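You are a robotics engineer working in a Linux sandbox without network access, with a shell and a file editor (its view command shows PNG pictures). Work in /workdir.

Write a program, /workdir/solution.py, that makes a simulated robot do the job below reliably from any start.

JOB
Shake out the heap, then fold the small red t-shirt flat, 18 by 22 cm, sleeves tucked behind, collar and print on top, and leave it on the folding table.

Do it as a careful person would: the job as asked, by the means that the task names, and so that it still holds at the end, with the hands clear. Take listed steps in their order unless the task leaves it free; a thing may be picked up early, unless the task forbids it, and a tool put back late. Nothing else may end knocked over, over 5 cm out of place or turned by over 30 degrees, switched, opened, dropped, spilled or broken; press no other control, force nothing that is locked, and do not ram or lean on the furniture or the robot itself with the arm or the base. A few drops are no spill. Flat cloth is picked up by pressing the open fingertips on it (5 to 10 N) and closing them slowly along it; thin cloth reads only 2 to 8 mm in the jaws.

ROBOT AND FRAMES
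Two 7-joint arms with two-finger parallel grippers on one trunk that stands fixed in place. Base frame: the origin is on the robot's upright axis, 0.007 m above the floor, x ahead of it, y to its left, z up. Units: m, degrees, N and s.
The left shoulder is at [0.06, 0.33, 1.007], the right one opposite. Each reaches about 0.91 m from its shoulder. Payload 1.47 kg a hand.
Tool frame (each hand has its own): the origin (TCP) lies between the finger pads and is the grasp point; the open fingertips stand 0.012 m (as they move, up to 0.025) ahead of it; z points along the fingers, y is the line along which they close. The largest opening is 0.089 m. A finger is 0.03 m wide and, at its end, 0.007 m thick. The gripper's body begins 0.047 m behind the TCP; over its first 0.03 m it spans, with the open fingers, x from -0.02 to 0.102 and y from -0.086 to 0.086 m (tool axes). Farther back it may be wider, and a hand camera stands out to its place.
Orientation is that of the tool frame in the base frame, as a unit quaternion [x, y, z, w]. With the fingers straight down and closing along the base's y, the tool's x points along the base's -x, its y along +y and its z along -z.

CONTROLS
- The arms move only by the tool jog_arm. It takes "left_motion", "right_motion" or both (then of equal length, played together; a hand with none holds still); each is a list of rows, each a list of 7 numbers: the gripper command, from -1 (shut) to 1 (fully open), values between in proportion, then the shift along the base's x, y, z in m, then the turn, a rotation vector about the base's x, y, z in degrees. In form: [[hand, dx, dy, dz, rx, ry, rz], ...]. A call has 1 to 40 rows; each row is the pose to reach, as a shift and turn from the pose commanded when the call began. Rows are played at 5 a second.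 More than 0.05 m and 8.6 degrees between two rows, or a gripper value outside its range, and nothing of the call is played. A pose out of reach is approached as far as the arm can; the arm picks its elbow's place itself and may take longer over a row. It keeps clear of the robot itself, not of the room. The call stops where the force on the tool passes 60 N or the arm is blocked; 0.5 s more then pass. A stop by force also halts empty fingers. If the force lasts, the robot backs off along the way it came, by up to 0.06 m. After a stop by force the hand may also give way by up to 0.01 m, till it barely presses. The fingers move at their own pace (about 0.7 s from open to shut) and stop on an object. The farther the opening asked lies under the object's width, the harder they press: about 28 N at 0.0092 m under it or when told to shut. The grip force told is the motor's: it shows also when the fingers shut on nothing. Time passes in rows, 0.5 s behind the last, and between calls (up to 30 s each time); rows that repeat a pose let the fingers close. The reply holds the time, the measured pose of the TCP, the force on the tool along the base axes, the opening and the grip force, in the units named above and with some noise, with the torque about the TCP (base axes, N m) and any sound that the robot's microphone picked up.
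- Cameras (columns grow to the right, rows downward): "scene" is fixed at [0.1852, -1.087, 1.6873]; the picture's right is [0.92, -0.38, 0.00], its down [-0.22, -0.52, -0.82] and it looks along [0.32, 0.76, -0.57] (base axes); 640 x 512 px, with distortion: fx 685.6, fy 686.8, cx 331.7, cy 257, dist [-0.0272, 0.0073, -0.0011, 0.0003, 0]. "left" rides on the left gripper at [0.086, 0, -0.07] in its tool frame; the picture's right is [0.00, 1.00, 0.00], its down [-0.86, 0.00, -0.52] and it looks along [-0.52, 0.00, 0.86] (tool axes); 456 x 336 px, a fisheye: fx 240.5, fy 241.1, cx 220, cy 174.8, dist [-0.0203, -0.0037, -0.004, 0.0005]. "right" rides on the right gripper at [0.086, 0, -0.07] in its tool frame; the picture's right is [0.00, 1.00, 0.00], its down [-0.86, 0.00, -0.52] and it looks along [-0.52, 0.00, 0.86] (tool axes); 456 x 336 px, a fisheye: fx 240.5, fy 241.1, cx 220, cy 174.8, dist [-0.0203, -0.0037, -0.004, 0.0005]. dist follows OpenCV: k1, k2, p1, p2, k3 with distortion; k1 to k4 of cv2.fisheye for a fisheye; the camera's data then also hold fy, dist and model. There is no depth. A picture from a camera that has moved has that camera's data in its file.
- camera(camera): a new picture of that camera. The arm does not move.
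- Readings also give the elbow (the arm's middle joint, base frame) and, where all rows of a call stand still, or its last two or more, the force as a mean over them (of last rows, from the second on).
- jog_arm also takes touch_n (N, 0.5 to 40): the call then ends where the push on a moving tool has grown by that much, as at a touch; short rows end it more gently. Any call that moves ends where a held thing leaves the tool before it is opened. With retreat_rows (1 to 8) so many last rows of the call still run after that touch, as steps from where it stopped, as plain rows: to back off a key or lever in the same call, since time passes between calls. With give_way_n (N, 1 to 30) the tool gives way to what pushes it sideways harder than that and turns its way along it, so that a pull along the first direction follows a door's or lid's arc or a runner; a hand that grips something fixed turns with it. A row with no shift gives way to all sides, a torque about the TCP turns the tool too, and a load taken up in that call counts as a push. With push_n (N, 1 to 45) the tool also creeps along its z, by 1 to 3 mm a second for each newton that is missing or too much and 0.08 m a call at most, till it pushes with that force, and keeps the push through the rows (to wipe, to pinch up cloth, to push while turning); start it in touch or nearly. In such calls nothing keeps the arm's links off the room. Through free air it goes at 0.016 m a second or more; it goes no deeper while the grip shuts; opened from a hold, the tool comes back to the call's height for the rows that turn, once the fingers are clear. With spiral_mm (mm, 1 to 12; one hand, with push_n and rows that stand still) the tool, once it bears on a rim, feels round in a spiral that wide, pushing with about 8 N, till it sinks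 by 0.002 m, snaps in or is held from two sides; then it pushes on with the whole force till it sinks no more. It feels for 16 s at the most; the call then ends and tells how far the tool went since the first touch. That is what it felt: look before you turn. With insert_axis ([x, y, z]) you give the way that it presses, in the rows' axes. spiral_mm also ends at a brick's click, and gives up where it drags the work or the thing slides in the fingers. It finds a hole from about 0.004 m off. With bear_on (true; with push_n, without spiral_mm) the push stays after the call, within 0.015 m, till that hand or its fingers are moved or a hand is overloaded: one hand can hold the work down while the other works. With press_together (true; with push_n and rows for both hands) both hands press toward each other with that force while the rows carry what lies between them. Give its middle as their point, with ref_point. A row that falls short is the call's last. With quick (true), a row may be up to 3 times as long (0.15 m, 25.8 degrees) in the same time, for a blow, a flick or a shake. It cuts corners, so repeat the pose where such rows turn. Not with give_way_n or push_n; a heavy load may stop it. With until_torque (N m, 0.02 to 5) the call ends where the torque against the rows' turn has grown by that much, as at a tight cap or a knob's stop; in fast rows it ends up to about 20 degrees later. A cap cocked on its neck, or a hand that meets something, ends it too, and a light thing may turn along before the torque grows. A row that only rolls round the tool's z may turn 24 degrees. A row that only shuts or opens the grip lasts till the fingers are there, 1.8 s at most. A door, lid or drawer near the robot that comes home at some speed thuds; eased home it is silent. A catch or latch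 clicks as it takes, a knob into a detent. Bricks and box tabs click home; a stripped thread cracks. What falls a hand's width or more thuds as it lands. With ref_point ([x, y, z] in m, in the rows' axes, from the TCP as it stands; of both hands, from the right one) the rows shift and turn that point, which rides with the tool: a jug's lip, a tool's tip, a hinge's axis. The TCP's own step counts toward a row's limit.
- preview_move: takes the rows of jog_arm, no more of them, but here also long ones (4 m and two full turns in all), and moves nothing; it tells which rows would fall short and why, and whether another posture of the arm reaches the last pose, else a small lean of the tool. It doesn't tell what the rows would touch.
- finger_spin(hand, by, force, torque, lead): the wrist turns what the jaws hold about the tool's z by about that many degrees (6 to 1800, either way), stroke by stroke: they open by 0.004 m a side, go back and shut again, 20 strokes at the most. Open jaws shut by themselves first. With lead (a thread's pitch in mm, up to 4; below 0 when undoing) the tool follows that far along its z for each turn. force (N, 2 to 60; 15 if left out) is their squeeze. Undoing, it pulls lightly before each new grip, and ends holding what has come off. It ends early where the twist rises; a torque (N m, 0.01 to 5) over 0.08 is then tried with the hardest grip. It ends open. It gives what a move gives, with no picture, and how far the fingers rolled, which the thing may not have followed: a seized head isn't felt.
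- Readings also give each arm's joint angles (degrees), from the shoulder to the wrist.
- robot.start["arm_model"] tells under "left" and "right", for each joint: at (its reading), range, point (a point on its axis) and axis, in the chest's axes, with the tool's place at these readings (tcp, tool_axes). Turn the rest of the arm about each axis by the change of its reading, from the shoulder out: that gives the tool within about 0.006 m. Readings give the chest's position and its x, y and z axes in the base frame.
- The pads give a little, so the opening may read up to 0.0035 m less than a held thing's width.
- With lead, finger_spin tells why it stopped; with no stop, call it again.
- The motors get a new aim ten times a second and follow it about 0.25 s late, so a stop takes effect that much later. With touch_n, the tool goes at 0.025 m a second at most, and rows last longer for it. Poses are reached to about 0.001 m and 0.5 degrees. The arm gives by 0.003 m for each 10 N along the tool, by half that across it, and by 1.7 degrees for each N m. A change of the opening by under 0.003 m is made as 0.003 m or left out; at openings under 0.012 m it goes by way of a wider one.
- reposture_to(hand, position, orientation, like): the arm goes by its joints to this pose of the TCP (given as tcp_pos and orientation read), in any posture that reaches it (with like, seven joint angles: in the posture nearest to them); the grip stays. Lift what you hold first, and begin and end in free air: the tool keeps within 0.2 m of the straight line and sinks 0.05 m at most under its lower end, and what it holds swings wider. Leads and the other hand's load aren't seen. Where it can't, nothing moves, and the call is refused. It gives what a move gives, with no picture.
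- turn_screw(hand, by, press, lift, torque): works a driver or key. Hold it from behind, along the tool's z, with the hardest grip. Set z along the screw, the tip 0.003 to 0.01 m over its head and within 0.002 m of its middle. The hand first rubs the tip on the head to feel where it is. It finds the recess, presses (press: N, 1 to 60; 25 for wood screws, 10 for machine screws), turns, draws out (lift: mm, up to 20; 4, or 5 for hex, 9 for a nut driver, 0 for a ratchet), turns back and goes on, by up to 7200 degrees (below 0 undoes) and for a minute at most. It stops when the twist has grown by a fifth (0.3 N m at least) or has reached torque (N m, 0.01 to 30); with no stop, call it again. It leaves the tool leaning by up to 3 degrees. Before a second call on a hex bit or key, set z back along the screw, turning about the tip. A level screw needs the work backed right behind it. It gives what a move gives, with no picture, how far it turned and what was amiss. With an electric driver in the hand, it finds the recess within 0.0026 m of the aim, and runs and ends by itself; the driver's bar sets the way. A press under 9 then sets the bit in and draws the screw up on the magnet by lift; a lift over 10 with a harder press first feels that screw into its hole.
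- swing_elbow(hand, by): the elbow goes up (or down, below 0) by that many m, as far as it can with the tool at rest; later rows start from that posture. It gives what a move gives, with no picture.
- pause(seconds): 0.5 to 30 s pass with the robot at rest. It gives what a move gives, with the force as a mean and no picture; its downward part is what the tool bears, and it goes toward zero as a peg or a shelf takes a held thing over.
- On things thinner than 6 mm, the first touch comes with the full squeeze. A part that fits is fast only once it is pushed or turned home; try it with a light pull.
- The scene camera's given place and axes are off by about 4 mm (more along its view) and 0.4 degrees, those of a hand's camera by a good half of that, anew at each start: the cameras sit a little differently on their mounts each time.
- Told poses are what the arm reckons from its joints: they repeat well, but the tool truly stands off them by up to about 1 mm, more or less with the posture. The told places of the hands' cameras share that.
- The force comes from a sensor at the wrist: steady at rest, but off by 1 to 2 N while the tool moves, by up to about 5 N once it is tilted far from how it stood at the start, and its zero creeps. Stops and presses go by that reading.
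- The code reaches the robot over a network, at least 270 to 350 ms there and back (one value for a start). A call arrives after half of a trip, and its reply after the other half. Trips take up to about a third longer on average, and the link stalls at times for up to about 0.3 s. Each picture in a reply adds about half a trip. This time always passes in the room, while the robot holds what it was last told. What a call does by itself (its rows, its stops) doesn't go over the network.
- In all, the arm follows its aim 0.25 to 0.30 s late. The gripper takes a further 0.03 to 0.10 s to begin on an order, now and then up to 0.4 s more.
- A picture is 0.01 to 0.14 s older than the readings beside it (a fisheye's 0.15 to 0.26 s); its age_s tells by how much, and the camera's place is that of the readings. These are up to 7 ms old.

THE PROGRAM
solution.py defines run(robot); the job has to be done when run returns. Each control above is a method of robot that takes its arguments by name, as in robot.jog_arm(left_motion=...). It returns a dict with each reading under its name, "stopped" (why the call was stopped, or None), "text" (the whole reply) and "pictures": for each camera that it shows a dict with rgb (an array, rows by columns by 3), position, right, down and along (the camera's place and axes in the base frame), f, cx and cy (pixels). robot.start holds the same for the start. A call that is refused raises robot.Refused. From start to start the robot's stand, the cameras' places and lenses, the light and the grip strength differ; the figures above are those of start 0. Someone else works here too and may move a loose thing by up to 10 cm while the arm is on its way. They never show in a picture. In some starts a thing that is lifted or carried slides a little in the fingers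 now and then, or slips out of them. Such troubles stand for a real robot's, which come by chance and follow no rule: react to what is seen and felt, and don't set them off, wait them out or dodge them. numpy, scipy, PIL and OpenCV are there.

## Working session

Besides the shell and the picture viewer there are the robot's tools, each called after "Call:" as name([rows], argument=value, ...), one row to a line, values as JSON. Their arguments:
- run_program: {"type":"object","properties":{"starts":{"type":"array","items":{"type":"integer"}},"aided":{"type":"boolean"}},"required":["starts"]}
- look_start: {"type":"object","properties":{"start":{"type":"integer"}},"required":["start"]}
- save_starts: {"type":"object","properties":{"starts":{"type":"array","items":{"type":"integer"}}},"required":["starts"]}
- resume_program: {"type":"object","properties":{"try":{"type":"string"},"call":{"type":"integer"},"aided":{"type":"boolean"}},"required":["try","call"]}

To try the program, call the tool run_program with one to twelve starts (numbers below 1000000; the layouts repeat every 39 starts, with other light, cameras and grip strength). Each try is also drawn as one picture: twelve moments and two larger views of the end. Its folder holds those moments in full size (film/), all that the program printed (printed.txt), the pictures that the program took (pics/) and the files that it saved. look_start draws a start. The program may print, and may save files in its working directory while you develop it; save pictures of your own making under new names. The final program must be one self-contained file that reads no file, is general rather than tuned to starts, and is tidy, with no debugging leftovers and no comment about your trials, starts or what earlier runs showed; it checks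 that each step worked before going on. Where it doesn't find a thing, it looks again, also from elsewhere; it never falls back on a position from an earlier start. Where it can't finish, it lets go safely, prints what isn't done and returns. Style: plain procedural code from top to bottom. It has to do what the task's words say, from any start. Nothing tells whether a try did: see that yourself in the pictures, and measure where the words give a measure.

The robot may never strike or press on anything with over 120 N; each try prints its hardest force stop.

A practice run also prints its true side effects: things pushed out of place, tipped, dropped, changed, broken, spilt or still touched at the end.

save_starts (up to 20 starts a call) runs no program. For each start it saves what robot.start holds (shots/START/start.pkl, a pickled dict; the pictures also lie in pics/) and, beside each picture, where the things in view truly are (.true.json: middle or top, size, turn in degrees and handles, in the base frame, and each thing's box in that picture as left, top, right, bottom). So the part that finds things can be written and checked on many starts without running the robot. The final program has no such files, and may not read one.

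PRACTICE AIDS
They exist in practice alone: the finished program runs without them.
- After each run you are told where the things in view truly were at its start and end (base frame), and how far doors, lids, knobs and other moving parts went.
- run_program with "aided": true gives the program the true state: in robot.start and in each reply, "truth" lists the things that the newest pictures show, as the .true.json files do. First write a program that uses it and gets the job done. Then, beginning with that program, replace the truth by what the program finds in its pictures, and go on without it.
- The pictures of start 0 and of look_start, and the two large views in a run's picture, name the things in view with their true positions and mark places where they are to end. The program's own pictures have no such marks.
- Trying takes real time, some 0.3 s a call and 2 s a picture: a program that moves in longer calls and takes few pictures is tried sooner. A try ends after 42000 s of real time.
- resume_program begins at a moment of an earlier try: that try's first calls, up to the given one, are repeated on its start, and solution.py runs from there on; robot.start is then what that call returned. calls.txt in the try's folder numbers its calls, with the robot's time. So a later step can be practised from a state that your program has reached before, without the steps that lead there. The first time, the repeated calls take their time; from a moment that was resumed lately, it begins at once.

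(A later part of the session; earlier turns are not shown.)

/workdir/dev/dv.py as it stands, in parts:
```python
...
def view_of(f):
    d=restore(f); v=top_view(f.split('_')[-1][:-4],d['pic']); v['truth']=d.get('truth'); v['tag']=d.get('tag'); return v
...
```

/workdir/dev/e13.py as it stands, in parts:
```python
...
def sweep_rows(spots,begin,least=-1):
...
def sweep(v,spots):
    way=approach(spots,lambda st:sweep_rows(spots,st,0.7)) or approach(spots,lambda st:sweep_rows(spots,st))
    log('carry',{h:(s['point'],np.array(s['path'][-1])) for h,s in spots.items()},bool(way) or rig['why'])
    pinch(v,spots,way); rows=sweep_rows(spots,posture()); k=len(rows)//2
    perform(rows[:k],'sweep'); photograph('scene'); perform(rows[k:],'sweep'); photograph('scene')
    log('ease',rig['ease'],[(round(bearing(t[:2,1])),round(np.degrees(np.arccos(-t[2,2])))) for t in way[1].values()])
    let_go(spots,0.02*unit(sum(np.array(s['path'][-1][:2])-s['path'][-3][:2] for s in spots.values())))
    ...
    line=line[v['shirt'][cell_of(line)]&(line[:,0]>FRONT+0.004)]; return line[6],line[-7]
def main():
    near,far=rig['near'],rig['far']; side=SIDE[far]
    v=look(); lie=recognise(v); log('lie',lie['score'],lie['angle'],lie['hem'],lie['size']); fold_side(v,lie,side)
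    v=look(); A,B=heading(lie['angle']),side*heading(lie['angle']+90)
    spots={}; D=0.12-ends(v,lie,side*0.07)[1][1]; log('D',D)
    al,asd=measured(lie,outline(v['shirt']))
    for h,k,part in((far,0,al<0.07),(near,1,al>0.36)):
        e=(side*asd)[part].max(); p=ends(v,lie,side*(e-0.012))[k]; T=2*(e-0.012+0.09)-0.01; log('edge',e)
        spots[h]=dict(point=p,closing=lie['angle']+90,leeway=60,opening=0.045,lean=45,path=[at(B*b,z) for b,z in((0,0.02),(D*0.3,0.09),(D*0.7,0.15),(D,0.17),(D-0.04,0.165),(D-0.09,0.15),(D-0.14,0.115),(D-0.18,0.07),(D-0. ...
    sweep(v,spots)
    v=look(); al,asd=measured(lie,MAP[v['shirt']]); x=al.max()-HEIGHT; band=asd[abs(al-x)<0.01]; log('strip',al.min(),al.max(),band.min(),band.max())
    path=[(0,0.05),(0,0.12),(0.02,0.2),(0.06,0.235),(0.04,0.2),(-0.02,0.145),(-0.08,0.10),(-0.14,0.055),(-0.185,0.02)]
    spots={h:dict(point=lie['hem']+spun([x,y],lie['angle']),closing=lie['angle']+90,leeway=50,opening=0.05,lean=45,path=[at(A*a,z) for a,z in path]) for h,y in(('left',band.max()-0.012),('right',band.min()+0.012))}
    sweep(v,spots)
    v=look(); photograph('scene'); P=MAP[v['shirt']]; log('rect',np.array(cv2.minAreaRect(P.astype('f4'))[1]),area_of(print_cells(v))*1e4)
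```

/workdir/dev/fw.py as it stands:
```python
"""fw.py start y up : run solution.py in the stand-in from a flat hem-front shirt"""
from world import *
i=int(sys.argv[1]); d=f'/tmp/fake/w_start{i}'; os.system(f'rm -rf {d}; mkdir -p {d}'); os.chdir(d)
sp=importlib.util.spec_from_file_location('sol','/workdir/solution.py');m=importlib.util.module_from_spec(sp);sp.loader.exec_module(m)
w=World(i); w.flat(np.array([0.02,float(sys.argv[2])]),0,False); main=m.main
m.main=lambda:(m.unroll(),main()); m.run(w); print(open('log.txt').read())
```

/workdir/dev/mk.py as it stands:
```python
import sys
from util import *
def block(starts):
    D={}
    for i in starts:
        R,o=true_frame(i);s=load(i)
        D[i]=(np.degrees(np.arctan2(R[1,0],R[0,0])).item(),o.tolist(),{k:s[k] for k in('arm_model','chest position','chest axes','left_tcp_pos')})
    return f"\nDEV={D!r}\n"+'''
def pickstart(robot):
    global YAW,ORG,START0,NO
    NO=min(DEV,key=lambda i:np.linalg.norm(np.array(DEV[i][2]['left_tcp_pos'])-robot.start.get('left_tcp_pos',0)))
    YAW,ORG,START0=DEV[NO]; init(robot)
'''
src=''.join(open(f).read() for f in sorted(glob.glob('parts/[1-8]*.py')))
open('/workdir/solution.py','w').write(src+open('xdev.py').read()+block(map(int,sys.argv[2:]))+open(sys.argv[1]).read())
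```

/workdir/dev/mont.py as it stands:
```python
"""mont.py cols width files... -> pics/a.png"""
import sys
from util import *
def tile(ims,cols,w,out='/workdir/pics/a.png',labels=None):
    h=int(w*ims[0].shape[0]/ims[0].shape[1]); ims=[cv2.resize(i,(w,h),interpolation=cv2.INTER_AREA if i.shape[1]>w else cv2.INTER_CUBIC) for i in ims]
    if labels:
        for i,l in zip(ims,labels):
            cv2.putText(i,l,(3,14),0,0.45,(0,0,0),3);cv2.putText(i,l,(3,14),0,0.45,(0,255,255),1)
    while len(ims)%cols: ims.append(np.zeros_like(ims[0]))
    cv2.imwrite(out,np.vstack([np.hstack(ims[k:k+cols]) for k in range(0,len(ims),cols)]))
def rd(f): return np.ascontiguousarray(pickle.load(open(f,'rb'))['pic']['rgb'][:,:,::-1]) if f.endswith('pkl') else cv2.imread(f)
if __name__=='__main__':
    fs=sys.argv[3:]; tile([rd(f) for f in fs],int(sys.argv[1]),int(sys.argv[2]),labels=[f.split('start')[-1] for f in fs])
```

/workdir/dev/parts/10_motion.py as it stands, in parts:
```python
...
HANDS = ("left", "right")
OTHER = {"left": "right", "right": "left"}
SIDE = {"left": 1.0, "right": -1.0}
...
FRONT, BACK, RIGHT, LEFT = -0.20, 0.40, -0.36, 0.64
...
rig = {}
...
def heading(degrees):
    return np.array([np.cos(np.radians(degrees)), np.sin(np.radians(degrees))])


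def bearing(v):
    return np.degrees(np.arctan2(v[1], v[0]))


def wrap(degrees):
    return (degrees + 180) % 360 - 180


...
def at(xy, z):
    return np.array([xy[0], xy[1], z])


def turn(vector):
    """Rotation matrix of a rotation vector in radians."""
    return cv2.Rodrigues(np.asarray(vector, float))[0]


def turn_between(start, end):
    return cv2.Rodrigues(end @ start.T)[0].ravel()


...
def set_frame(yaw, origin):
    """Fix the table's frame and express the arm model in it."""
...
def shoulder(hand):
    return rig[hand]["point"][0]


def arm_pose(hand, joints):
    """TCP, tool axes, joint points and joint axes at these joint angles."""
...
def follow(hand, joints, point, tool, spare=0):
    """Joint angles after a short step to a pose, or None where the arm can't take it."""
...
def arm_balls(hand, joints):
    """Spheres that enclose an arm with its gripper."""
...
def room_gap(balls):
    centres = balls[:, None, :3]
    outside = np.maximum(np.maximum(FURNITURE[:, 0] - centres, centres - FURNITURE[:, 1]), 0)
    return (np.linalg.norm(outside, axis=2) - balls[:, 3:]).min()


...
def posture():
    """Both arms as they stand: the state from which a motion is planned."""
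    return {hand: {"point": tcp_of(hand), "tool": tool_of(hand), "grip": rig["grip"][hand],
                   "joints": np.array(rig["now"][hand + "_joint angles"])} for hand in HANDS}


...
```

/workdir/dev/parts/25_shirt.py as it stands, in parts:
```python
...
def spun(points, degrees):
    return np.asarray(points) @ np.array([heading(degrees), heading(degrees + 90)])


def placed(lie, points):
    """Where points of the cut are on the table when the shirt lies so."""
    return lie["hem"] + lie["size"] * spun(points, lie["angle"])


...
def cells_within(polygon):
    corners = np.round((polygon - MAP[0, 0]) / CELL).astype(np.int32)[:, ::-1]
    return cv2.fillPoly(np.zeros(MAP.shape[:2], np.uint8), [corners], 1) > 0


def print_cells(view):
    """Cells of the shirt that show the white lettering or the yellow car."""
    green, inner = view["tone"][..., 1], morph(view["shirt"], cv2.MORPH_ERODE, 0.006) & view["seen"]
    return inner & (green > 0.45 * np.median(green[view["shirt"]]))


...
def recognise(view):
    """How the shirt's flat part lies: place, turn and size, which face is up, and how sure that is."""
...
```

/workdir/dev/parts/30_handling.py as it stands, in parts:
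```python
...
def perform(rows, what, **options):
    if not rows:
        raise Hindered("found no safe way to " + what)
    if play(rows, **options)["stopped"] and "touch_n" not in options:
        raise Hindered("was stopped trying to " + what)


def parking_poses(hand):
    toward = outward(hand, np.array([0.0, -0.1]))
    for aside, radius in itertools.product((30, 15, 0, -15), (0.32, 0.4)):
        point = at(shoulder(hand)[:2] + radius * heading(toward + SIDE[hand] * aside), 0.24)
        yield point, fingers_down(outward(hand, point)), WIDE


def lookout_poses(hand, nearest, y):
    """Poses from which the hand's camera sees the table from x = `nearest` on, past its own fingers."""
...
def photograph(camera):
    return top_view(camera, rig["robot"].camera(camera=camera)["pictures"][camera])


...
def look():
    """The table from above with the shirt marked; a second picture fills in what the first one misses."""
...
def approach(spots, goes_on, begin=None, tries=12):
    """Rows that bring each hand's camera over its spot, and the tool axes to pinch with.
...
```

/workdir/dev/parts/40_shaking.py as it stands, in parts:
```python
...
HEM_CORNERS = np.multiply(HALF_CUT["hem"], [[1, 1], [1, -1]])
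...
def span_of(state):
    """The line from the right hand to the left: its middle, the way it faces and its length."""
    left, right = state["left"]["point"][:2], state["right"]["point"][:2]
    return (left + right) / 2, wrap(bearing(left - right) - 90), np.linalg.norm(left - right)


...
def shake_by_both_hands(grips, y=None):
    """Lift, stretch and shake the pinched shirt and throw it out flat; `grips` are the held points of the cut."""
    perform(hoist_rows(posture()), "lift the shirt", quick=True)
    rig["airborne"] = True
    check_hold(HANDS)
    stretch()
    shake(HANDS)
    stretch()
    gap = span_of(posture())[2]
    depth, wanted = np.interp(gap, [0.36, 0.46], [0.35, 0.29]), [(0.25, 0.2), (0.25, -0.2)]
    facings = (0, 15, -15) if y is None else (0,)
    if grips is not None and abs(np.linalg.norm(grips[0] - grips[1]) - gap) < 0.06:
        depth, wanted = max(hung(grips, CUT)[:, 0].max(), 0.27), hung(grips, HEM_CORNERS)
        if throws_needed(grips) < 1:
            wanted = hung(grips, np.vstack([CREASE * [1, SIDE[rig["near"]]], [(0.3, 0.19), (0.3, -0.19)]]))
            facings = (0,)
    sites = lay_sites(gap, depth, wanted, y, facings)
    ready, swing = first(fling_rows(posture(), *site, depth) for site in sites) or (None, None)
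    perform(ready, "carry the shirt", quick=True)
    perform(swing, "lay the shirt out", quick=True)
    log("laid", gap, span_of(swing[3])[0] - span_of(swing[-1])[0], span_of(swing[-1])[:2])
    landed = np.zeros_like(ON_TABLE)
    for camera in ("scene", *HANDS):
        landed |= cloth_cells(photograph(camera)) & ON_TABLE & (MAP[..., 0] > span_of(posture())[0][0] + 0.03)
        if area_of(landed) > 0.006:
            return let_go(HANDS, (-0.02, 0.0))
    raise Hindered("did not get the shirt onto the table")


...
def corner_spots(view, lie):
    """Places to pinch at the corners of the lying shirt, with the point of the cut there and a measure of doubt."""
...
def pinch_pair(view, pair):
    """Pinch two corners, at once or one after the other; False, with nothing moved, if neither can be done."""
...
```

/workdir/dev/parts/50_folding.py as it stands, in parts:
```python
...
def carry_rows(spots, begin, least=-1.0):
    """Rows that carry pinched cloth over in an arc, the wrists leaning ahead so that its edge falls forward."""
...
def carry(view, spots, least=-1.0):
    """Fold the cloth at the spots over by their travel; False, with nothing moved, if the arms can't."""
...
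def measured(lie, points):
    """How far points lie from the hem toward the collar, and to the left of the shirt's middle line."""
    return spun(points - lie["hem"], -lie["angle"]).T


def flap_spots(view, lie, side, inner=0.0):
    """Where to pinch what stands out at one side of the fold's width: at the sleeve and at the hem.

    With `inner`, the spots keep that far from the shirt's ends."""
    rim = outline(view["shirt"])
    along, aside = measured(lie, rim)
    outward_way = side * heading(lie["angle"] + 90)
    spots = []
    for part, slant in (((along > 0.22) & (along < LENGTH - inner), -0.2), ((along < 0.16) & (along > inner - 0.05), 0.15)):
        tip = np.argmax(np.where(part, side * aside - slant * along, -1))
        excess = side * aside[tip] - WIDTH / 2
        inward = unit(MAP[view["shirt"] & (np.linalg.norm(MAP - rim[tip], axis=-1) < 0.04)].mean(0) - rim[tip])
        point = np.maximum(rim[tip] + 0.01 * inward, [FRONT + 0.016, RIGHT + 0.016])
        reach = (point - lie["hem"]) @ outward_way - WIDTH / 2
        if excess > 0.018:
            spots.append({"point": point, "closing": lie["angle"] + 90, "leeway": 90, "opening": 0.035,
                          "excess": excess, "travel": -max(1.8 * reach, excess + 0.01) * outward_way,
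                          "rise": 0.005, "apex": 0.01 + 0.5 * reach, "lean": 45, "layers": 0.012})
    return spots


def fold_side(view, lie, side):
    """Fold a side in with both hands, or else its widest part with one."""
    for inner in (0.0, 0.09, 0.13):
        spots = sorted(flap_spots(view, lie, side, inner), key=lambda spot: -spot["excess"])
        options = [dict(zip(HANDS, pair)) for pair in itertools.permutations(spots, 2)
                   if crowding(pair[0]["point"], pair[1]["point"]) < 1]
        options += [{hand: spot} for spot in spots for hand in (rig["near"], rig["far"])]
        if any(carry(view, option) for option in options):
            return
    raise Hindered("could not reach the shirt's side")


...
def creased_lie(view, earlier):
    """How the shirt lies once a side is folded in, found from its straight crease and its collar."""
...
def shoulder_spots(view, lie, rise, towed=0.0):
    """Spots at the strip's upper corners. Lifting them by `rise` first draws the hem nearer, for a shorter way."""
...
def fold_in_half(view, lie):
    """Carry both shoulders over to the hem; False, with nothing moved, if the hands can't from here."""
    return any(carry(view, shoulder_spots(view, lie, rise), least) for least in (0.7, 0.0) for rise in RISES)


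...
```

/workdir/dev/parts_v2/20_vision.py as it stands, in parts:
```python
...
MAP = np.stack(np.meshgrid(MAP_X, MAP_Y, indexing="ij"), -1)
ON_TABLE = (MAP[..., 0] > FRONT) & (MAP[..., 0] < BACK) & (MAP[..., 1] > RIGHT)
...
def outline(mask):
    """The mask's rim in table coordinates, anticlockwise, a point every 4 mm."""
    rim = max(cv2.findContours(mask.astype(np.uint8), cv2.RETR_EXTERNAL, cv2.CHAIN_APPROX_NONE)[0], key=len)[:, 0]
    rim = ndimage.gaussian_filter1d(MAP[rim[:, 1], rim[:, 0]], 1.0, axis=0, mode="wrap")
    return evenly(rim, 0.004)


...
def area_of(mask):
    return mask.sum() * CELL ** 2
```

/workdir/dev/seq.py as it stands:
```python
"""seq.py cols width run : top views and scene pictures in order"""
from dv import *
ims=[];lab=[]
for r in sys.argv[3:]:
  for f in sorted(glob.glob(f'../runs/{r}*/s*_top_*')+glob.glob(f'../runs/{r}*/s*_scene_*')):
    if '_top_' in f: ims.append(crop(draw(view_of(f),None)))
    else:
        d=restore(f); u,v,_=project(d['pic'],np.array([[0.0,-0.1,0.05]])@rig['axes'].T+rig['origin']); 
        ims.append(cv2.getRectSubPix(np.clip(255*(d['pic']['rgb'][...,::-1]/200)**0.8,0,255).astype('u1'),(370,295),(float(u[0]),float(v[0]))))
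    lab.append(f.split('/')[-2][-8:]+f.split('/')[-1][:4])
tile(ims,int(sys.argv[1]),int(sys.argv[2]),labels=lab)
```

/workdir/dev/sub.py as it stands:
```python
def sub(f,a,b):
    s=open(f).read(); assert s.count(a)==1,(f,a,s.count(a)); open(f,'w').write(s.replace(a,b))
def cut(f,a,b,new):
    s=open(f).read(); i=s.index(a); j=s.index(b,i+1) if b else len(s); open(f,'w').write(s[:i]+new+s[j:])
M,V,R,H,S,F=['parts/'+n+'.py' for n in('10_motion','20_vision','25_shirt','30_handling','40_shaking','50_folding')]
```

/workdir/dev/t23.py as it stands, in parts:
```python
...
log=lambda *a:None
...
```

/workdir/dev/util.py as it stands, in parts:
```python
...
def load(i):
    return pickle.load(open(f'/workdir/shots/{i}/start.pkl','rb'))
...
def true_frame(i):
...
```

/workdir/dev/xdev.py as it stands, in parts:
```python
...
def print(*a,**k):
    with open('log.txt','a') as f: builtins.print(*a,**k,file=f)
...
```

Call:
resume_program(try="017_start0", call=62, aided=true)

```text
start 0: the program ran to its end; ended at 195 s after 24 calls; force stops 0; side effects: none; picture: runs/019_start0/film.png
truly, at the start (base frame, m): small red t-shirt middle [0.578, -0.111, 0.872], its own corners (two of the hem, then the upper outer ends) [[0.639, -0.105, 0.848], [0.558, -0.133, 0.883], [0.514, 0.0, 0.847], [0.651, -0.165, 0.847]], the middle of its top edge [0.537, -0.113, 0.855], 21% lying open; towel warmer door middle [0.726, 0.303, 1.045], turned to 0.0 degrees (shut 0.0, open 110.0); towel warmer switch middle [0.725, 0.154, 0.88], turned to -7.0 degrees (shut -7.0, open 7.0)
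truly, at the end (base frame, m): folding table top [0.634, -0.115, 0.846], turned -91.0 degrees; small red t-shirt middle [0.676, -0.095, 0.859], its own corners (two of the hem, then the upper outer ends) [[0.487, -0.107, 0.861], [0.462, -0.156, 0.86], [0.797, -0.106, 0.862], [0.811, -0.114, 0.858]], the middle of its top edge [0.845, -0.133, 0.849], 39% lying open; towel warmer door middle [0.726, 0.303, 1.045], turned to 0.0 degrees (shut 0.0, open 110.0); towel warmer switch middle [0.725, 0.154, 0.88], turned to -7.0 degrees (shut -7.0, open 7.0); guest towel middle [0.206, 0.51, 1.098], its own corners [[0.051, 0.501, 0.925], [0.359, 0.498, 0.928], [0.359, 0.521, 0.958], [0.059, 0.521, 0.96]], 5% lying open
truly, parts that move: towel warmer door turns from 0 (shut) to 110 (open) degrees: 0 at the start, 0 to 0 on the way, 0 at the end; towel warmer switch turns from -7 (shut) to 7 (open) degrees: -7 at the start, -7 to -7 on the way, -7 at the end
```

```bash
cd /workdir/dev; grep -v "repost\|->" ../runs/019*/log.txt | cut -c1-170; python3 seq.py 4 450 019
```

```text
== s001 138s 0.93
   lie 0.723 354.544 [-0.202, -0.076] 1.007
   carry {left:([-0.128, 0.058] [-0.009, -0.09]) right:([0.13, 0.127] [-0.025, -0.257])} True
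155s/139 pinch l[-0.129, 0.056, 0.027]w7.9 r[0.128, 0.133, 0.024]w1.5
   ease 1.000 ((-170 0) (-20 60))
162s/201 let_go l[-0.141, -0.062, 0.154]w27.9 r[0.1, -0.156, 0.153]w27.5
== s004 167s 0.71
   D 0.163
   edge 0.088
   edge 0.114
   carry {left:([-0.155, -0.004] [-0.005, -0.056, 0.012]) right:([0.182, -0.01] [-0.005, -0.056, 0.012])} True
182s/311 pinch l[-0.152, -0.0, 0.03]w2.9 r[0.187, -0.009, 0.029]w3.3
   ease 0.700 ((-95 42) (-50 30))
192s/394 let_go l[-0.197, -0.01, 0.156]w27.9 r[0.122, -0.078, 0.161]w27.9
== s009 194s 0.39
   strip 0.011 0.430 0.066 0.199
   carry {left:([0.025, 0.091] [-0.184, 0.018, 0.02]) right:([0.014, -0.018] [-0.184, 0.018, 0.02])} (right reach [0.027, -0.012, 0.125])
194s/400 pinch
 main()
         ~~~~^^
  File "solution.py", line 1294, in main
    sweep(v,spots)
    ~~~~~^^^^^^^^^
  File "solution.py", line 1269, in sweep
    pinch(v,spots,way); rows=sweep_rows(spots,posture()); k=len(rows)//2
    ~~~~~^^^^^^^^^^^^^
  File "solution.py", line 1214, in w
    try: return _f(*a,**k)
                ~~^^^^^^^^
  File "solution.py", line 735, in pinch
    come_down(view, spots, way)
    ~~~~~~~~~^^^^^^^^^^^^^^^^^^
  File "solution.py", line 721, in come_down
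    raise Hindered("found no safe way to reach the shirt")
<run_path>.Hindered: found no safe way to reach the shirt
 ('right', 'reach', array([ 0.02723933, -0.0121291 ,  0.125     ]))
```

View /workdir/pics/a.png

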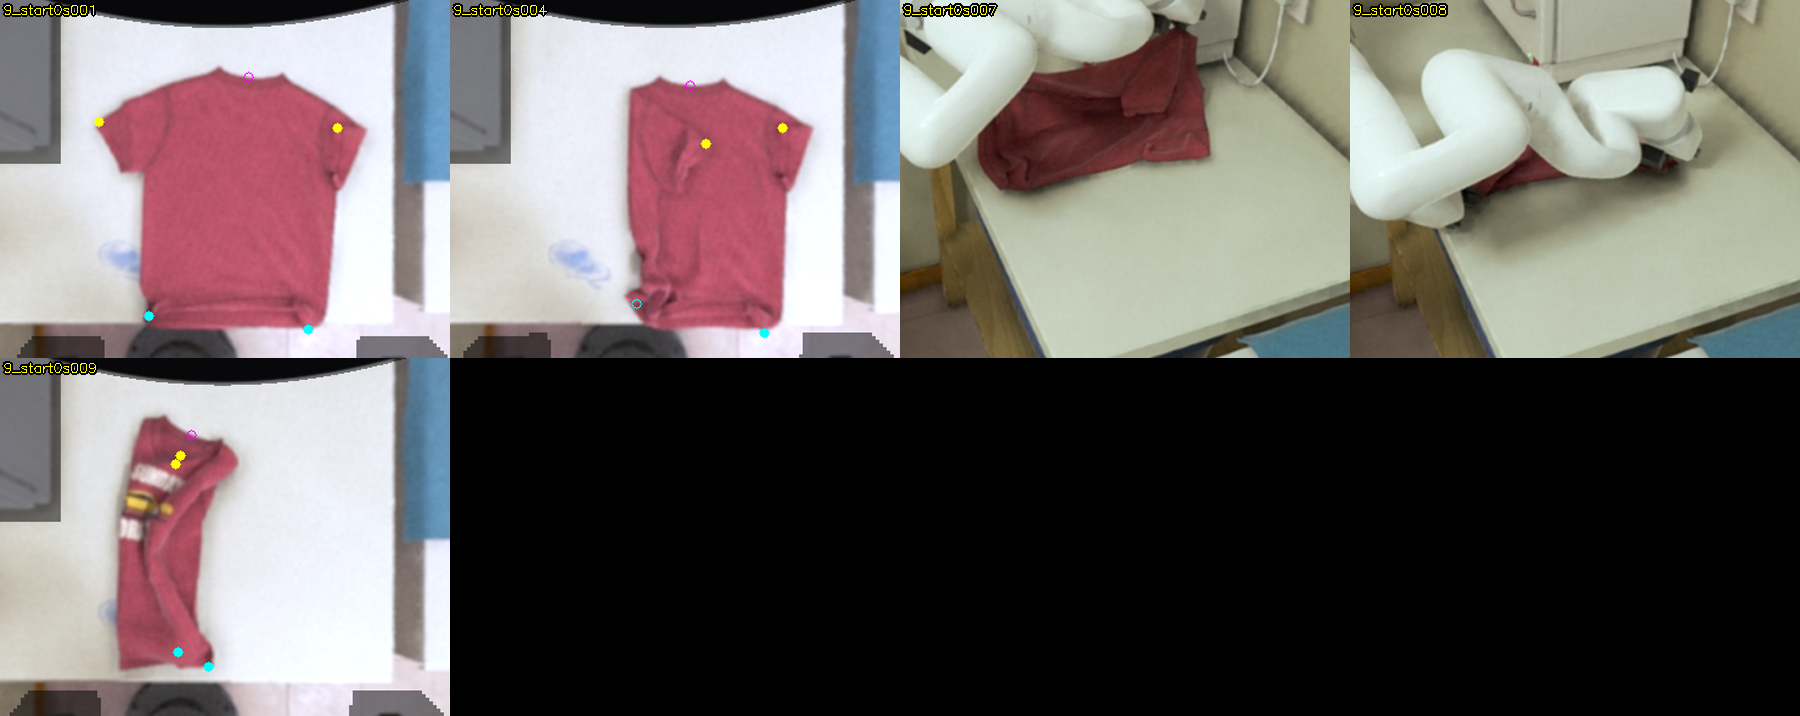

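```bash
cd /workdir/dev; python3 - <<'E'
from sub import *
sub(F,"1.8 * reach","1.9 * reach")
cut('e13.py',"path=[at(B*b,z)","\n    sweep(v,spots)","path=[at(B*0,0.012),at(B*D,0.012)]+[at(B*(D-T*s),0.17*2*np.sqrt(s*(1-s))*(1 if s<0.55 else 0.85)+0.012) for s in(.06,.2,.4,.55,.7,.85,.95,1)])")
sub('e13.py',"D=0.12-","D=0.11-")
sub('e13.py',"closing=lie['angle']+90,leeway=50,opening=0.05","closing=lie['angle']+90,leeway=90,opening=0.05")
E
cat > t32.py <<'E'
from dv import *
def traced(*a):pass
exec(open('e13.py').read())
v=view_of('../runs/019_start0/s009_top_right.pkl'); rig.update(near='right',far='left',luck=np.random.default_rng(0))
path=[(0,0.05),(0,0.12),(0.02,0.2),(0.06,0.235),(0.04,0.2),(-0.02,0.145),(-0.08,0.10),(-0.14,0.055),(-0.185,0.02)]
for y in(0,-0.07,-0.12):
 for w in(0.14,0.16):
  for cl,lw in((90,30),(90,60),(0,30)):
    spots={h:dict(point=np.array([0,yy]),closing=cl,leeway=lw,opening=0.05,lean=45,path=[at(heading(0)*a,z) for a,z in path]) for h,yy in(('left',y),('right',y-w))}
    way=approach(spots,lambda st:sweep_rows(spots,st)); print(y,w,cl,lw,[(round(bearing(t[:2,1])),round(np.degrees(np.arccos(-t[2,2])))) for t in way[1].values()]+[rig['ease']] if way else rig['why'])
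E
python3 t32.py;python3 mk.py e13.py 0
```

```text
0 0.14 90 30 [(-120, 15), (-60, 52), -0.35]
0 0.14 90 60 [(-150, 60), (-120, 0), 0.0]
0 0.14 0 30 [(-165, 15), (0, 52), 0.35]
0 0.16 90 30 [(-120, 15), (-90, 0), 0.0]
0 0.16 90 60 [(-120, 15), (-90, 0), 0.0]
0 0.16 0 30 [(-165, 42), (-150, 0), 0.0]
-0.07 0.14 90 30 [(-120, 42), (-60, 30), -0.35]
-0.07 0.14 90 60 [(-135, 30), (-90, 0), 0.0]
-0.07 0.14 0 30 [(180, 42), (-30, 0), 0.0]
-0.07 0.16 90 30 [(-120, 30), (-90, 0), 0.0]
-0.07 0.16 90 60 [(-120, 30), (-90, 0), 0.0]
-0.07 0.16 0 30 [(-165, 60), (0, 0), 0.0]
-0.12 0.14 90 30 [(-120, 30), (-75, 20), 0.0]
-0.12 0.14 90 60 [(-135, 30), (-90, 0), 0.0]
-0.12 0.14 0 30 [(-165, 60), (-15, 0), 0.0]
-0.12 0.16 90 30 [(-120, 30), (-90, 0), 0.0]
-0.12 0.16 90 60 [(-120, 30), (-90, 0), 0.0]
-0.12 0.16 0 30 [(180, 52), (0, 0), 0.0]
```

Call:
resume_program(try="017_start0", call=62, aided=true)

```text
start 0: the program ran to its end; ended at 226 s after 38 calls; force stops 0; side effects: none; picture: runs/020_start0/film.png
truly, at the start (base frame, m): small red t-shirt middle [0.578, -0.111, 0.872], its own corners (two of the hem, then the upper outer ends) [[0.639, -0.105, 0.848], [0.558, -0.133, 0.883], [0.514, 0.0, 0.847], [0.651, -0.165, 0.847]], the middle of its top edge [0.537, -0.113, 0.855], 21% lying open; towel warmer door middle [0.726, 0.303, 1.045], turned to 0.0 degrees (shut 0.0, open 110.0); towel warmer switch middle [0.725, 0.154, 0.88], turned to -7.0 degrees (shut -7.0, open 7.0)
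truly, at the end (base frame, m): folding table top [0.634, -0.115, 0.846], turned -91.0 degrees; small red t-shirt middle [0.527, -0.2, 0.858], its own corners (two of the hem, then the upper outer ends) [[0.581, -0.074, 0.862], [0.521, -0.302, 0.859], [0.565, -0.294, 0.847], [0.646, -0.19, 0.847]], the middle of its top edge [0.665, -0.203, 0.853], 44% lying open; towel warmer switch middle [0.725, 0.154, 0.88], turned to -7.0 degrees (shut -7.0, open 7.0)
truly, parts that move: towel warmer door turns from 0 (shut) to 110 (open) degrees: 0 at the start, 0 to 0 on the way, 0 at the end; towel warmer switch turns from -7 (shut) to 7 (open) degrees: -7 at the start, -7 to -7 on the way, -7 at the end; tumble dryer water tank slides from 0 (shut) to 200 (open) mm: 0 at the start, 0 to 0 on the way, 0 at the end
```

```bash
cd /workdir/dev; grep -v "repost\|->" ../runs/020*/log.txt | cut -c1-170 | head -30; python3 seq.py 4 450 020
```

```text
== s001 138s 0.93
   lie 0.723 354.544 [-0.202, -0.076] 1.007
   carry {left:([-0.128, 0.058] [-0.009, -0.095]) right:([0.13, 0.127] [-0.026, -0.272])} True
154s/94 pinch l[-0.129, 0.057, 0.027]w7.9 r[0.13, 0.132, 0.024]w1.5
   ease 1.000 ((-170 0) (-20 60))
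161s/164 let_go l[-0.142, -0.067, 0.154]w28.4 r[0.102, -0.17, 0.154]w28.4
== s004 166s 0.69
   D 0.153
   edge 0.085
   edge 0.108
   carry {left:([-0.155, -0.007] [-0.015, -0.162, 0.012]) right:([0.184, -0.016] [-0.02, -0.208, 0.012])} True
178s/210 pinch l[-0.155, -0.008, 0.029]w3.5 r[0.185, -0.015, 0.03]w3.5
   ease 1.000 ((-140 30) (-65 30))
192s/372 let_go l[-0.172, -0.19, 0.153]w28.4 r[0.164, -0.244, 0.157]w27.5
== s009 197s 0.51
   strip 0.010 0.419 -0.109 0.075
   carry {left:([0.002, -0.032] [-0.184, 0.018, 0.02]) right:([-0.013, -0.191] [-0.184, 0.018, 0.02])} True
210s/478 pinch l[0.002, -0.034, 0.03]w4.0 r[-0.017, -0.191, 0.027]w4.0
   ease 0.350 ((-140 15) (-95 0))
221s/610 let_go l[-0.182, -0.016, 0.168]w27.5 r[-0.201, -0.173, 0.166]w27.9
== s014 225s 0.44
   rect [0.301, 0.268] 60.680
```

View /workdir/pics/a.png

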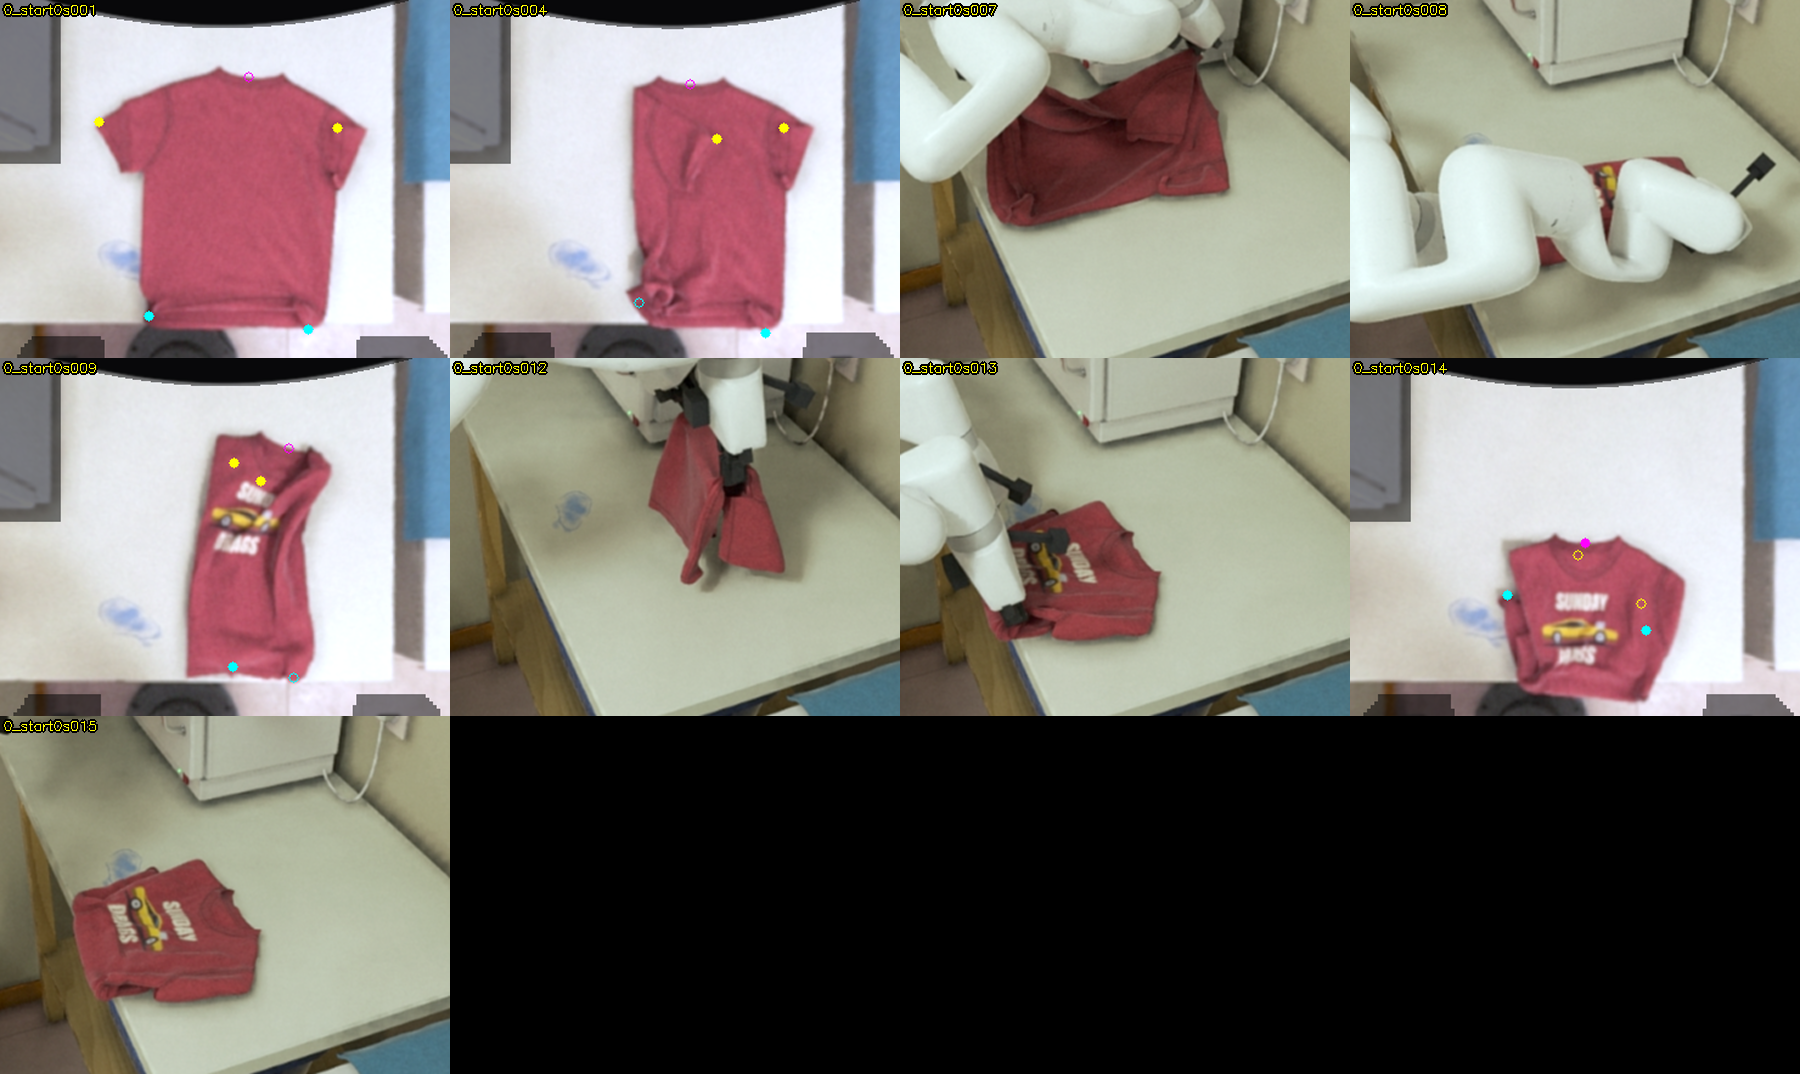

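```bash
cd /workdir/dev; cat > feas.py <<'E'
from dv import *
def setup(i):
    R,o=true_frame(i); s=load(i); rig.update(start=s,now=s,grip={h:1.0 for h in HANDS},luck=np.random.default_rng(0),setbacks=0,why=None)
    set_frame(np.degrees(np.arctan2(R[1,0],R[0,0])),o); rig['near']=min(HANDS,key=lambda h:np.linalg.norm(shoulder(h)[:2]-[0,-0.05])); rig['far']=OTHER[rig['near']]
    now={}
    for h,poses in((rig['far'],parking_poses(rig['far'])),(rig['near'],lookout_poses(rig['near'],FRONT-0.03,-0.07))):
        for p,M,_ in poses:
            q=min((np.array([a,0,0,90,0,90,0.]) for a in range(-150,151,5)),key=lambda q:np.linalg.norm(arm_pose(h,q)[0]-p)); p0,M0=arm_pose(h,q)[:2]
            for k in np.linspace(0,1,12):
                q=None if q is None else follow(h,q,p0+k*(p-p0),turn(k*turn_between(M0,M))@M0)
            if q is not None and room_gap(arm_balls(h,q))>0.015: break
        now.update({h+'_joint angles':q,h+'_tcp_pos':rig['axes']@p+rig['origin'],h+'_orientation':Rotation.from_matrix(rig['axes']@M).as_quat(),h+'_gripper_width':0.089})
    rig['now']=now
def ideal(lie,poly):
    m=cells_within(placed(lie,poly)); return {'shirt':m,'seen':m|True}
STRIP=np.array([(0,-.09),(.4,-.09),(.42,-.048),(.42,.048),(.4,.09),(0,.09)])
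E
cat > t33.py <<'E'
from feas import *
import time
NECK_DEPTH,APEX,CLOSING=0.01,0.12,0
for i in map(int,sys.argv[1:]):
    setup(i); s=SIDE[rig['far']]; print('start',i,rig['far'])
    for ang in(75,90,105,120):
        row=[]
        for yc in(-0.2,-0.12,-0.04,0.04):
            a=-s*ang; lie=dict(angle=a,size=1,side=-s,hem=np.zeros(2)); P=placed(lie,STRIP); lie['hem']=np.array([-0.185-P[:,0].min(),s*yc-(0.08 if s<0 else 0)-placed(lie,[0.42,0])[1]]); v=ideal(lie,STRIP); r=''
            for rise in(0.01,0.19):
                sp=shoulder_spots(v,lie,rise); r+=next((c for least,c in((0.7,'G'),(0,'o')) if approach(sp,lambda st:carry_rows(sp,st,least))),'-')
            row.append(r)
        print('  ',ang,row,flush=True)
E
export OMP_NUM_THREADS=1; time (python3 t33.py 0 7 3 > /tmp/o1 & python3 t33.py 9 2 5 > /tmp/o2; wait); paste /tmp/o1 /tmp/o2
```

```text
start 0 left	start 9 leftTraceback (most recent call last):
  File "/workdir/dev/t33.py", line 11, in <module>
    sp=shoulder_spots(v,lie,rise); r+=next((c for least,c in((0.7,'G'),(0,'o')) if approach(sp,lambda st:carry_rows(sp,st,least))),'-')
  File "/workdir/dev/parts/50_folding.py", line 132, in shoulder_spots
    points = np.array([rim[np.argmax(along + 0.8 * side * aside)] - spun([NECK_DEPTH, side * 0.012], lie["angle"])
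                                                                          ^^^^^^^^^^
NameError: name 'NECK_DEPTH' is not defined
Traceback (most recent call last):
  File "/workdir/dev/t33.py", line 11, in <module>
    sp=shoulder_spots(v,lie,rise); r+=next((c for least,c in((0.7,'G'),(0,'o')) if approach(sp,lambda st:carry_rows(sp,st,least))),'-')
  File "/workdir/dev/parts/50_folding.py", line 132, in shoulder_spots
    points = np.array([rim[np.argmax(along + 0.8 * side * aside)] - spun([NECK_DEPTH, side * 0.012], lie["angle"])
                                                                          ^^^^^^^^^^
NameError: name 'NECK_DEPTH' is not defined

real	0m0.349s
user	0m0.573s
sys	0m0.066s
```

```bash
cd /workdir/dev; sed -i 's/^NECK_DEPTH,APEX,CLOSING=0.01,0.12,0/import dv; dv.NECK_DEPTH,dv.APEX,dv.CLOSING=0.01,0.12,0/' t33.py; export OMP_NUM_THREADS=1; time (python3 t33.py 0 7 3 > /tmp/o1 & python3 t33.py 9 2 5 > /tmp/o2; wait); paste /tmp/o1 /tmp/o2
```

```text
start 0 left	start 9 left
   75 ['oo', '-o', '--', '--']	   75 ['-o', '-o', '--', '--']
   90 ['-o', '--', '--', '--']	   90 ['-o', '-o', '--', '--']
   105 ['oG', '-o', '--', '--']	   105 ['oG', '-o', '--', '--']
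   120 ['oG', '-o', '-o', '--']	   120 ['-G', '-o', '-o', '--']
start 7 left	start 2 left
   75 ['--', '--', '--', '--']	   75 ['--', '--', '--', '--']
   90 ['--', '-o', '--', '--']	   90 ['oo', '-o', '--', '--']
   105 ['--', '--', '--', '--']	   105 ['oG', '-o', '--', '--']
   120 ['-G', '-o', '--', '--']	   120 ['-o', '-o', '--', '--']
start 3 right	start 5 right
   75 ['GG', 'GG', 'GG', 'GG']	   75 ['--', 'oo', 'oo', '-o']
   90 ['GG', 'GG', 'GG', 'GG']	   90 ['GG', 'GG', 'GG', '-G']
   105 ['GG', 'GG', 'oG', '-G']	   105 ['GG', 'GG', '-G', '-G']
   120 ['-o', '-o', '-o', '--']	   120 ['oG', 'oG', 'GG', '-G']
real	3m45.726s
user	7m13.468s
sys	0m0.108s
```

```bash
cd /workdir/dev; python3 - <<'E'
from sub import *
sub(S,"""    landed = np.zeros_like(ON_TABLE)
""","""    smooth = {"travel": -0.025 * heading(span_of(swing[-1])[1]), "rise": 0, "apex": 0, "lean": 45, "layers": 0.008}
    perform(carry_rows({hand: smooth for hand in HANDS}, posture()), "draw the shirt smooth")
    landed = np.zeros_like(ON_TABLE)
""")
s=open('e13.py').read(); s=s[:s.index('def main')]+'''def main():
    global NECK_DEPTH,APEX,RISES,CLOSING
    NECK_DEPTH,APEX,RISES,CLOSING=0.008,0.12,(0.01,0.19,0.233),0
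    near,far=rig['near'],rig['far']; side=SIDE[far]
    v=look(); lie=recognise(v); S=corner_spots(v,lie)
    pair={h:{**min(S,key=lambda s:np.linalg.norm(s['grip']-c)),'closing':90} for h,c in zip(HANDS,HEM_CORNERS)}
    pinch_pair(v,pair); shake_by_both_hands(np.array([s['grip'] for s in pair.values()]),-0.085)
    v=look(); lie=recognise(v); log('lie',lie['score'],lie['angle'],lie['hem'],lie['size']); fold_side(v,lie,side)
    for k in (0,-1):
        v=look(); carry(v,{near:flap_spots(v,lie,-side)[k]})
    v=look(); rim=outline(v['shirt']); al,asd=measured(lie,rim); spots={}
    goal=-side*100-wrap(lie['angle']); C=placed(lie,[0.21,0]); C1=np.array([-0.06,0.01])
    for h,e in((near,1),(far,-1)):
        p=np.maximum(rim[np.argmax(e*(al-side*asd))]-spun([e*0.012,-e*side*0.012],lie['angle']),[FRONT+0.016,-1])
        spots[h]=dict(point=p,closing=lie['angle']+90,leeway=90,opening=0.045,lean=0,spin=goal,path=[at(C+s*(C1-C)+spun(p-C,s*goal)-p,0.01) for s in np.linspace(0,1,8)])
    sweep(v,spots)
    v=look(); lie=creased_lie(v,dict(angle=-side*100,side=-side)); log('crease',lie); fold_in_half(v,lie)
    v=look(); photograph('scene'); P=MAP[v['shirt']]; log('rect',np.array(cv2.minAreaRect(P.astype('f4'))[1]),area_of(print_cells(v))*1e4)
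'''
open('e14.py','w').write(s)
E
python3 mk.py e14.py 0; python3 fw.py 0 -0.09 | grep -v "repost\|->"| cut -c1-150 | tail -22
```

```text
38s/2 pinch r[0.152, 0.164, 0.044]w3.0
   ease 1.000 ((-30 52))
44s/2 let_go r[0.153, -0.139, 0.159]w28.0
== s007 46s 0.72
   carry {right:([0.151, -0.305] [-0.0, 0.272])} True
53s/2 pinch r[0.153, -0.307, 0.045]w3.0
   ease 1.000 ((-90 15))
59s/2 let_go r[0.153, -0.005, 0.151]w28.0
== s009 61s 0.53
Traceback (most recent call last):
  File "/workdir/solution.py", line 1277, in run
    try: main()
         ~~~~^^
  File "/workdir/dev/fw.py", line 6, in <lambda>
    m.main=lambda:(m.unroll(),main()); m.run(w); print(open('log.txt').read())
                              ~~~~^^
  File "/workdir/solution.py", line 1292, in main
    v=look(); carry(v,{near:flap_spots(v,lie,-side)[k]})
                            ~~~~~~~~~~~~~~~~~~~~~~~^^^
IndexError: list index out of range
 ('left', 'room', array([-0.2668716,  0.3656625,  0.24     ]))
```

```bash
cd /workdir/dev; python3 - <<'E'
from sub import *
sub('e14.py',"v=look(); carry(v,{near:flap_spots(v,lie,-side)[k]})","v=look(); S=flap_spots(v,lie,-side); S and carry(v,{near:S[k]})")
sub(F,'pair[1]["point"]) < 1]','pair[1]["point"]) < 1.5]')
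E
python3 mk.py e14.py 0; python3 fw.py 0 -0.09 | grep -v "repost\|->"| cut -c1-150 | tail -22
```

```text
== s008 46s 0.72
   carry {right:([0.151, -0.305] [-0.0, 0.272])} True
53s/3 pinch r[0.153, -0.307, 0.045]w3.0
   ease 1.000 ((-90 15))
59s/3 let_go r[0.153, -0.005, 0.151]w28.0
== s010 61s 0.53
== s011 62s 0.53
   carry {right:([0.224, -0.156] [-0.398, 0.007, 0.01]) left:([-0.147, 0.005] [0.197, 0.183, 0.01])} True
69s/6 pinch l[-0.149, 0.007, 0.042]w3.0 r[0.226, -0.158, 0.045]w3.0
   ease 0.000 ((-45 42) (-105 60))
76s/6 let_go l[0.048, 0.191, 0.035]w28.0 r[-0.171, -0.151, 0.038]w28.0
== s016 80s 0.53
   crease {hem:[-0.17, 0.34] angle:-90.000 size:1.000 side:-1.000 face_up:False crease:0.180}
   carry {left:([-0.184, -0.067] [-0.0, 0.412]) right:([0.126, -0.07] [-0.0, 0.412])} (arms [-0.183, -0.015, 0.179])
   carry {left:([-0.184, -0.067] [-0.0, 0.307]) right:([0.126, -0.07] [-0.0, 0.307])} (arms [-0.183, -0.015, 0.179])
   carry {left:([-0.184, -0.067] [-0.0, 0.262]) right:([0.126, -0.07] [-0.0, 0.262])} (arms [-0.183, -0.015, 0.179])
   carry {left:([-0.184, -0.067] [-0.0, 0.412]) right:([0.126, -0.07] [-0.0, 0.412])} (arms [-0.183, -0.015, 0.179])
   carry {left:([-0.184, -0.067] [-0.0, 0.307]) right:([0.126, -0.07] [-0.0, 0.307])} (arms [-0.183, -0.015, 0.179])
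   carry {left:([-0.184, -0.067] [-0.0, 0.262]) right:([0.126, -0.07] [-0.0, 0.262])} (arms [-0.183, -0.015, 0.179])
== s017 82s 0.53
   rect [0.198, 0.418] 0.000
```

```bash
cd /workdir/dev; sed -i 's/-side\*100/-side*90/g; s/C1=np.array(\[-0.06,0.01\])/C1=np.array([-0.085,-0.01])/' e14.py; python3 mk.py e14.py 0; python3 fw.py 0 -0.09 | grep -A4 "0.01\]) left" | cut -c1-150
```

```text
   carry {right:([0.224, -0.156] [-0.393, -0.031, 0.01]) left:([-0.147, 0.005] [0.14, 0.18, 0.01])} True
69s/6 pinch l[-0.149, 0.007, 0.042]w3.0 r[0.226, -0.158, 0.045]w3.0
   ease 0.000 ((-45 42) (-105 60))
76s/7 let_go l[-0.01, 0.187, 0.155]w28.0 r[-0.167, -0.189, 0.158]w28.0
  reposture right [-31.4, 7.4, 61.1, 59.3, -16.4, 98.6, 24.2] [18.  4.  3. 60. -8. 97. 20.] 79.0
```

Call:
resume_program(try="017_start0", call=62, aided=true)

```text
start 0: the program ran to its end; ended at 310 s after 67 calls; force stops 0; side effects: none; picture: runs/021_start0/film.png
truly, at the start (base frame, m): small red t-shirt middle [0.578, -0.111, 0.872], its own corners (two of the hem, then the upper outer ends) [[0.639, -0.105, 0.848], [0.558, -0.133, 0.883], [0.514, 0.0, 0.847], [0.651, -0.165, 0.847]], the middle of its top edge [0.537, -0.113, 0.855], 21% lying open; towel warmer door middle [0.726, 0.303, 1.045], turned to 0.0 degrees (shut 0.0, open 110.0); towel warmer switch middle [0.725, 0.154, 0.88], turned to -7.0 degrees (shut -7.0, open 7.0)
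truly, at the end (base frame, m): folding table top [0.634, -0.115, 0.846], turned -91.0 degrees; small red t-shirt middle [0.542, 0.025, 0.86], its own corners (two of the hem, then the upper outer ends) [[0.496, 0.074, 0.85], [0.644, 0.087, 0.852], [0.502, 0.025, 0.871], [0.566, 0.063, 0.852]], the middle of its top edge [0.534, 0.154, 0.855], 31% lying open; towel warmer door middle [0.726, 0.303, 1.045], turned to 0.0 degrees (shut 0.0, open 110.0); towel warmer switch middle [0.725, 0.154, 0.88], turned to -7.0 degrees (shut -7.0, open 7.0); guest towel middle [0.206, 0.51, 1.098], its own corners [[0.051, 0.501, 0.925], [0.359, 0.498, 0.928], [0.359, 0.521, 0.958], [0.059, 0.521, 0.96]], 5% lying open
truly, parts that move: towel warmer door turns from 0 (shut) to 110 (open) degrees: 0 at the start, 0 to 0 on the way, 0 at the end; towel warmer switch turns from -7 (shut) to 7 (open) degrees: -7 at the start, -7 to -7 on the way, -7 at the end; tumble dryer water tank slides from 0 (shut) to 200 (open) mm: 0 at the start, 0 to 0 on the way, 0 at the end
```

```bash
cd /workdir/dev; grep -v "repost\|->" ../runs/021*/log.txt | cut -c1-150 | head -50; python3 seq.py 4 450 021
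```

```text
== s001 138s 0.93
153s/89 pinch l[-0.181, 0.04, 0.026]w8.4 r[-0.182, -0.213, 0.027]w8.4
   laid 0.277 [0.24, 0.0] ([-0.16, -0.09] 0.000)
170s/272 let_go l[-0.203, 0.047, 0.155]w27.5 r[-0.204, -0.228, 0.156]w28.4
== s005 172s 0.96
   lie 0.877 -4.109 [-0.201, -0.09] 1.002
   carry {left:([0.122, 0.114] [-0.019, -0.259]) right:([-0.13, 0.046] [-0.007, -0.096])} (arms [-0.128, 0.025, 0.156])
   carry {left:([-0.13, 0.046] [-0.007, -0.096]) right:([0.122, 0.114] [-0.019, -0.259])} True
190s/391 pinch l[-0.129, 0.047, 0.026]w2.9 r[0.12, 0.121, 0.026]w2.4
   ease 0.350 ((-154 0) (-19 52))
196s/496 let_go l[-0.139, -0.078, 0.154]w27.5 r[0.099, -0.17, 0.152]w28.4
== s008 200s 0.7
   carry {right:([0.097, -0.344] [0.019, 0.269])} True
210s/568 pinch r[0.098, -0.34, 0.026]w2.9
   ease 1.000 ((-94 0))
218s/629 let_go r[0.118, -0.044, 0.142]w27.9
== s010 221s 0.52
   carry {right:([-0.184, -0.226] [0.006, 0.084])} True
231s/682 pinch r[-0.186, -0.227, 0.026]w2.9
   ease 1.000 ((-94 0))
237s/728 let_go r[-0.179, -0.114, 0.145]w27.9
== s012 239s 0.51
   carry {right:([0.17, -0.187] [-0.325, 0.011, 0.01]) left:([-0.184, -0.011] [0.179, 0.2, 0.01])} True
255s/791 pinch l[-0.182, -0.012, 0.03]w3.5 r[0.173, -0.184, 0.028]w2.9
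   ease 0.350 ((-49 52) (131 35))
263s/887 let_go l[-0.03, 0.2, 0.089]w27.5 r[-0.182, -0.177, 0.087]w27.9
== s017 271s 0.52
   crease {hem:[-0.096, 0.202] angle:-88.000 size:1.000 side:-1.000 face_up:False crease:0.363}
   carry {left:([-0.151, -0.186] [-0.014, 0.391]) right:([-0.034, -0.205] [-0.014, 0.391])} (arms [-0.158, -0.199, 0.125])
   carry {left:([-0.151, -0.186] [-0.01, 0.286]) right:([-0.034, -0.205] [-0.01, 0.286])} (arms [-0.158, -0.199, 0.125])
   carry {left:([-0.151, -0.186] [-0.008, 0.241]) right:([-0.034, -0.205] [-0.008, 0.241])} (arms [-0.158, -0.199, 0.125])
   carry {left:([-0.151, -0.186] [-0.014, 0.391]) right:([-0.034, -0.205] [-0.014, 0.391])} True
294s/1051 pinch l[-0.147, -0.182, 0.03]w4.0 r[-0.033, -0.205, 0.028]w7.9
   ease 0.000 ((-88 42) (-13 52))
302s/1132 let_go l[-0.165, 0.238, 0.155]w27.5 r[-0.048, 0.215, 0.158]w27.9
== s020 309s 0.31
   rect [0.222, 0.24] 57.560
```

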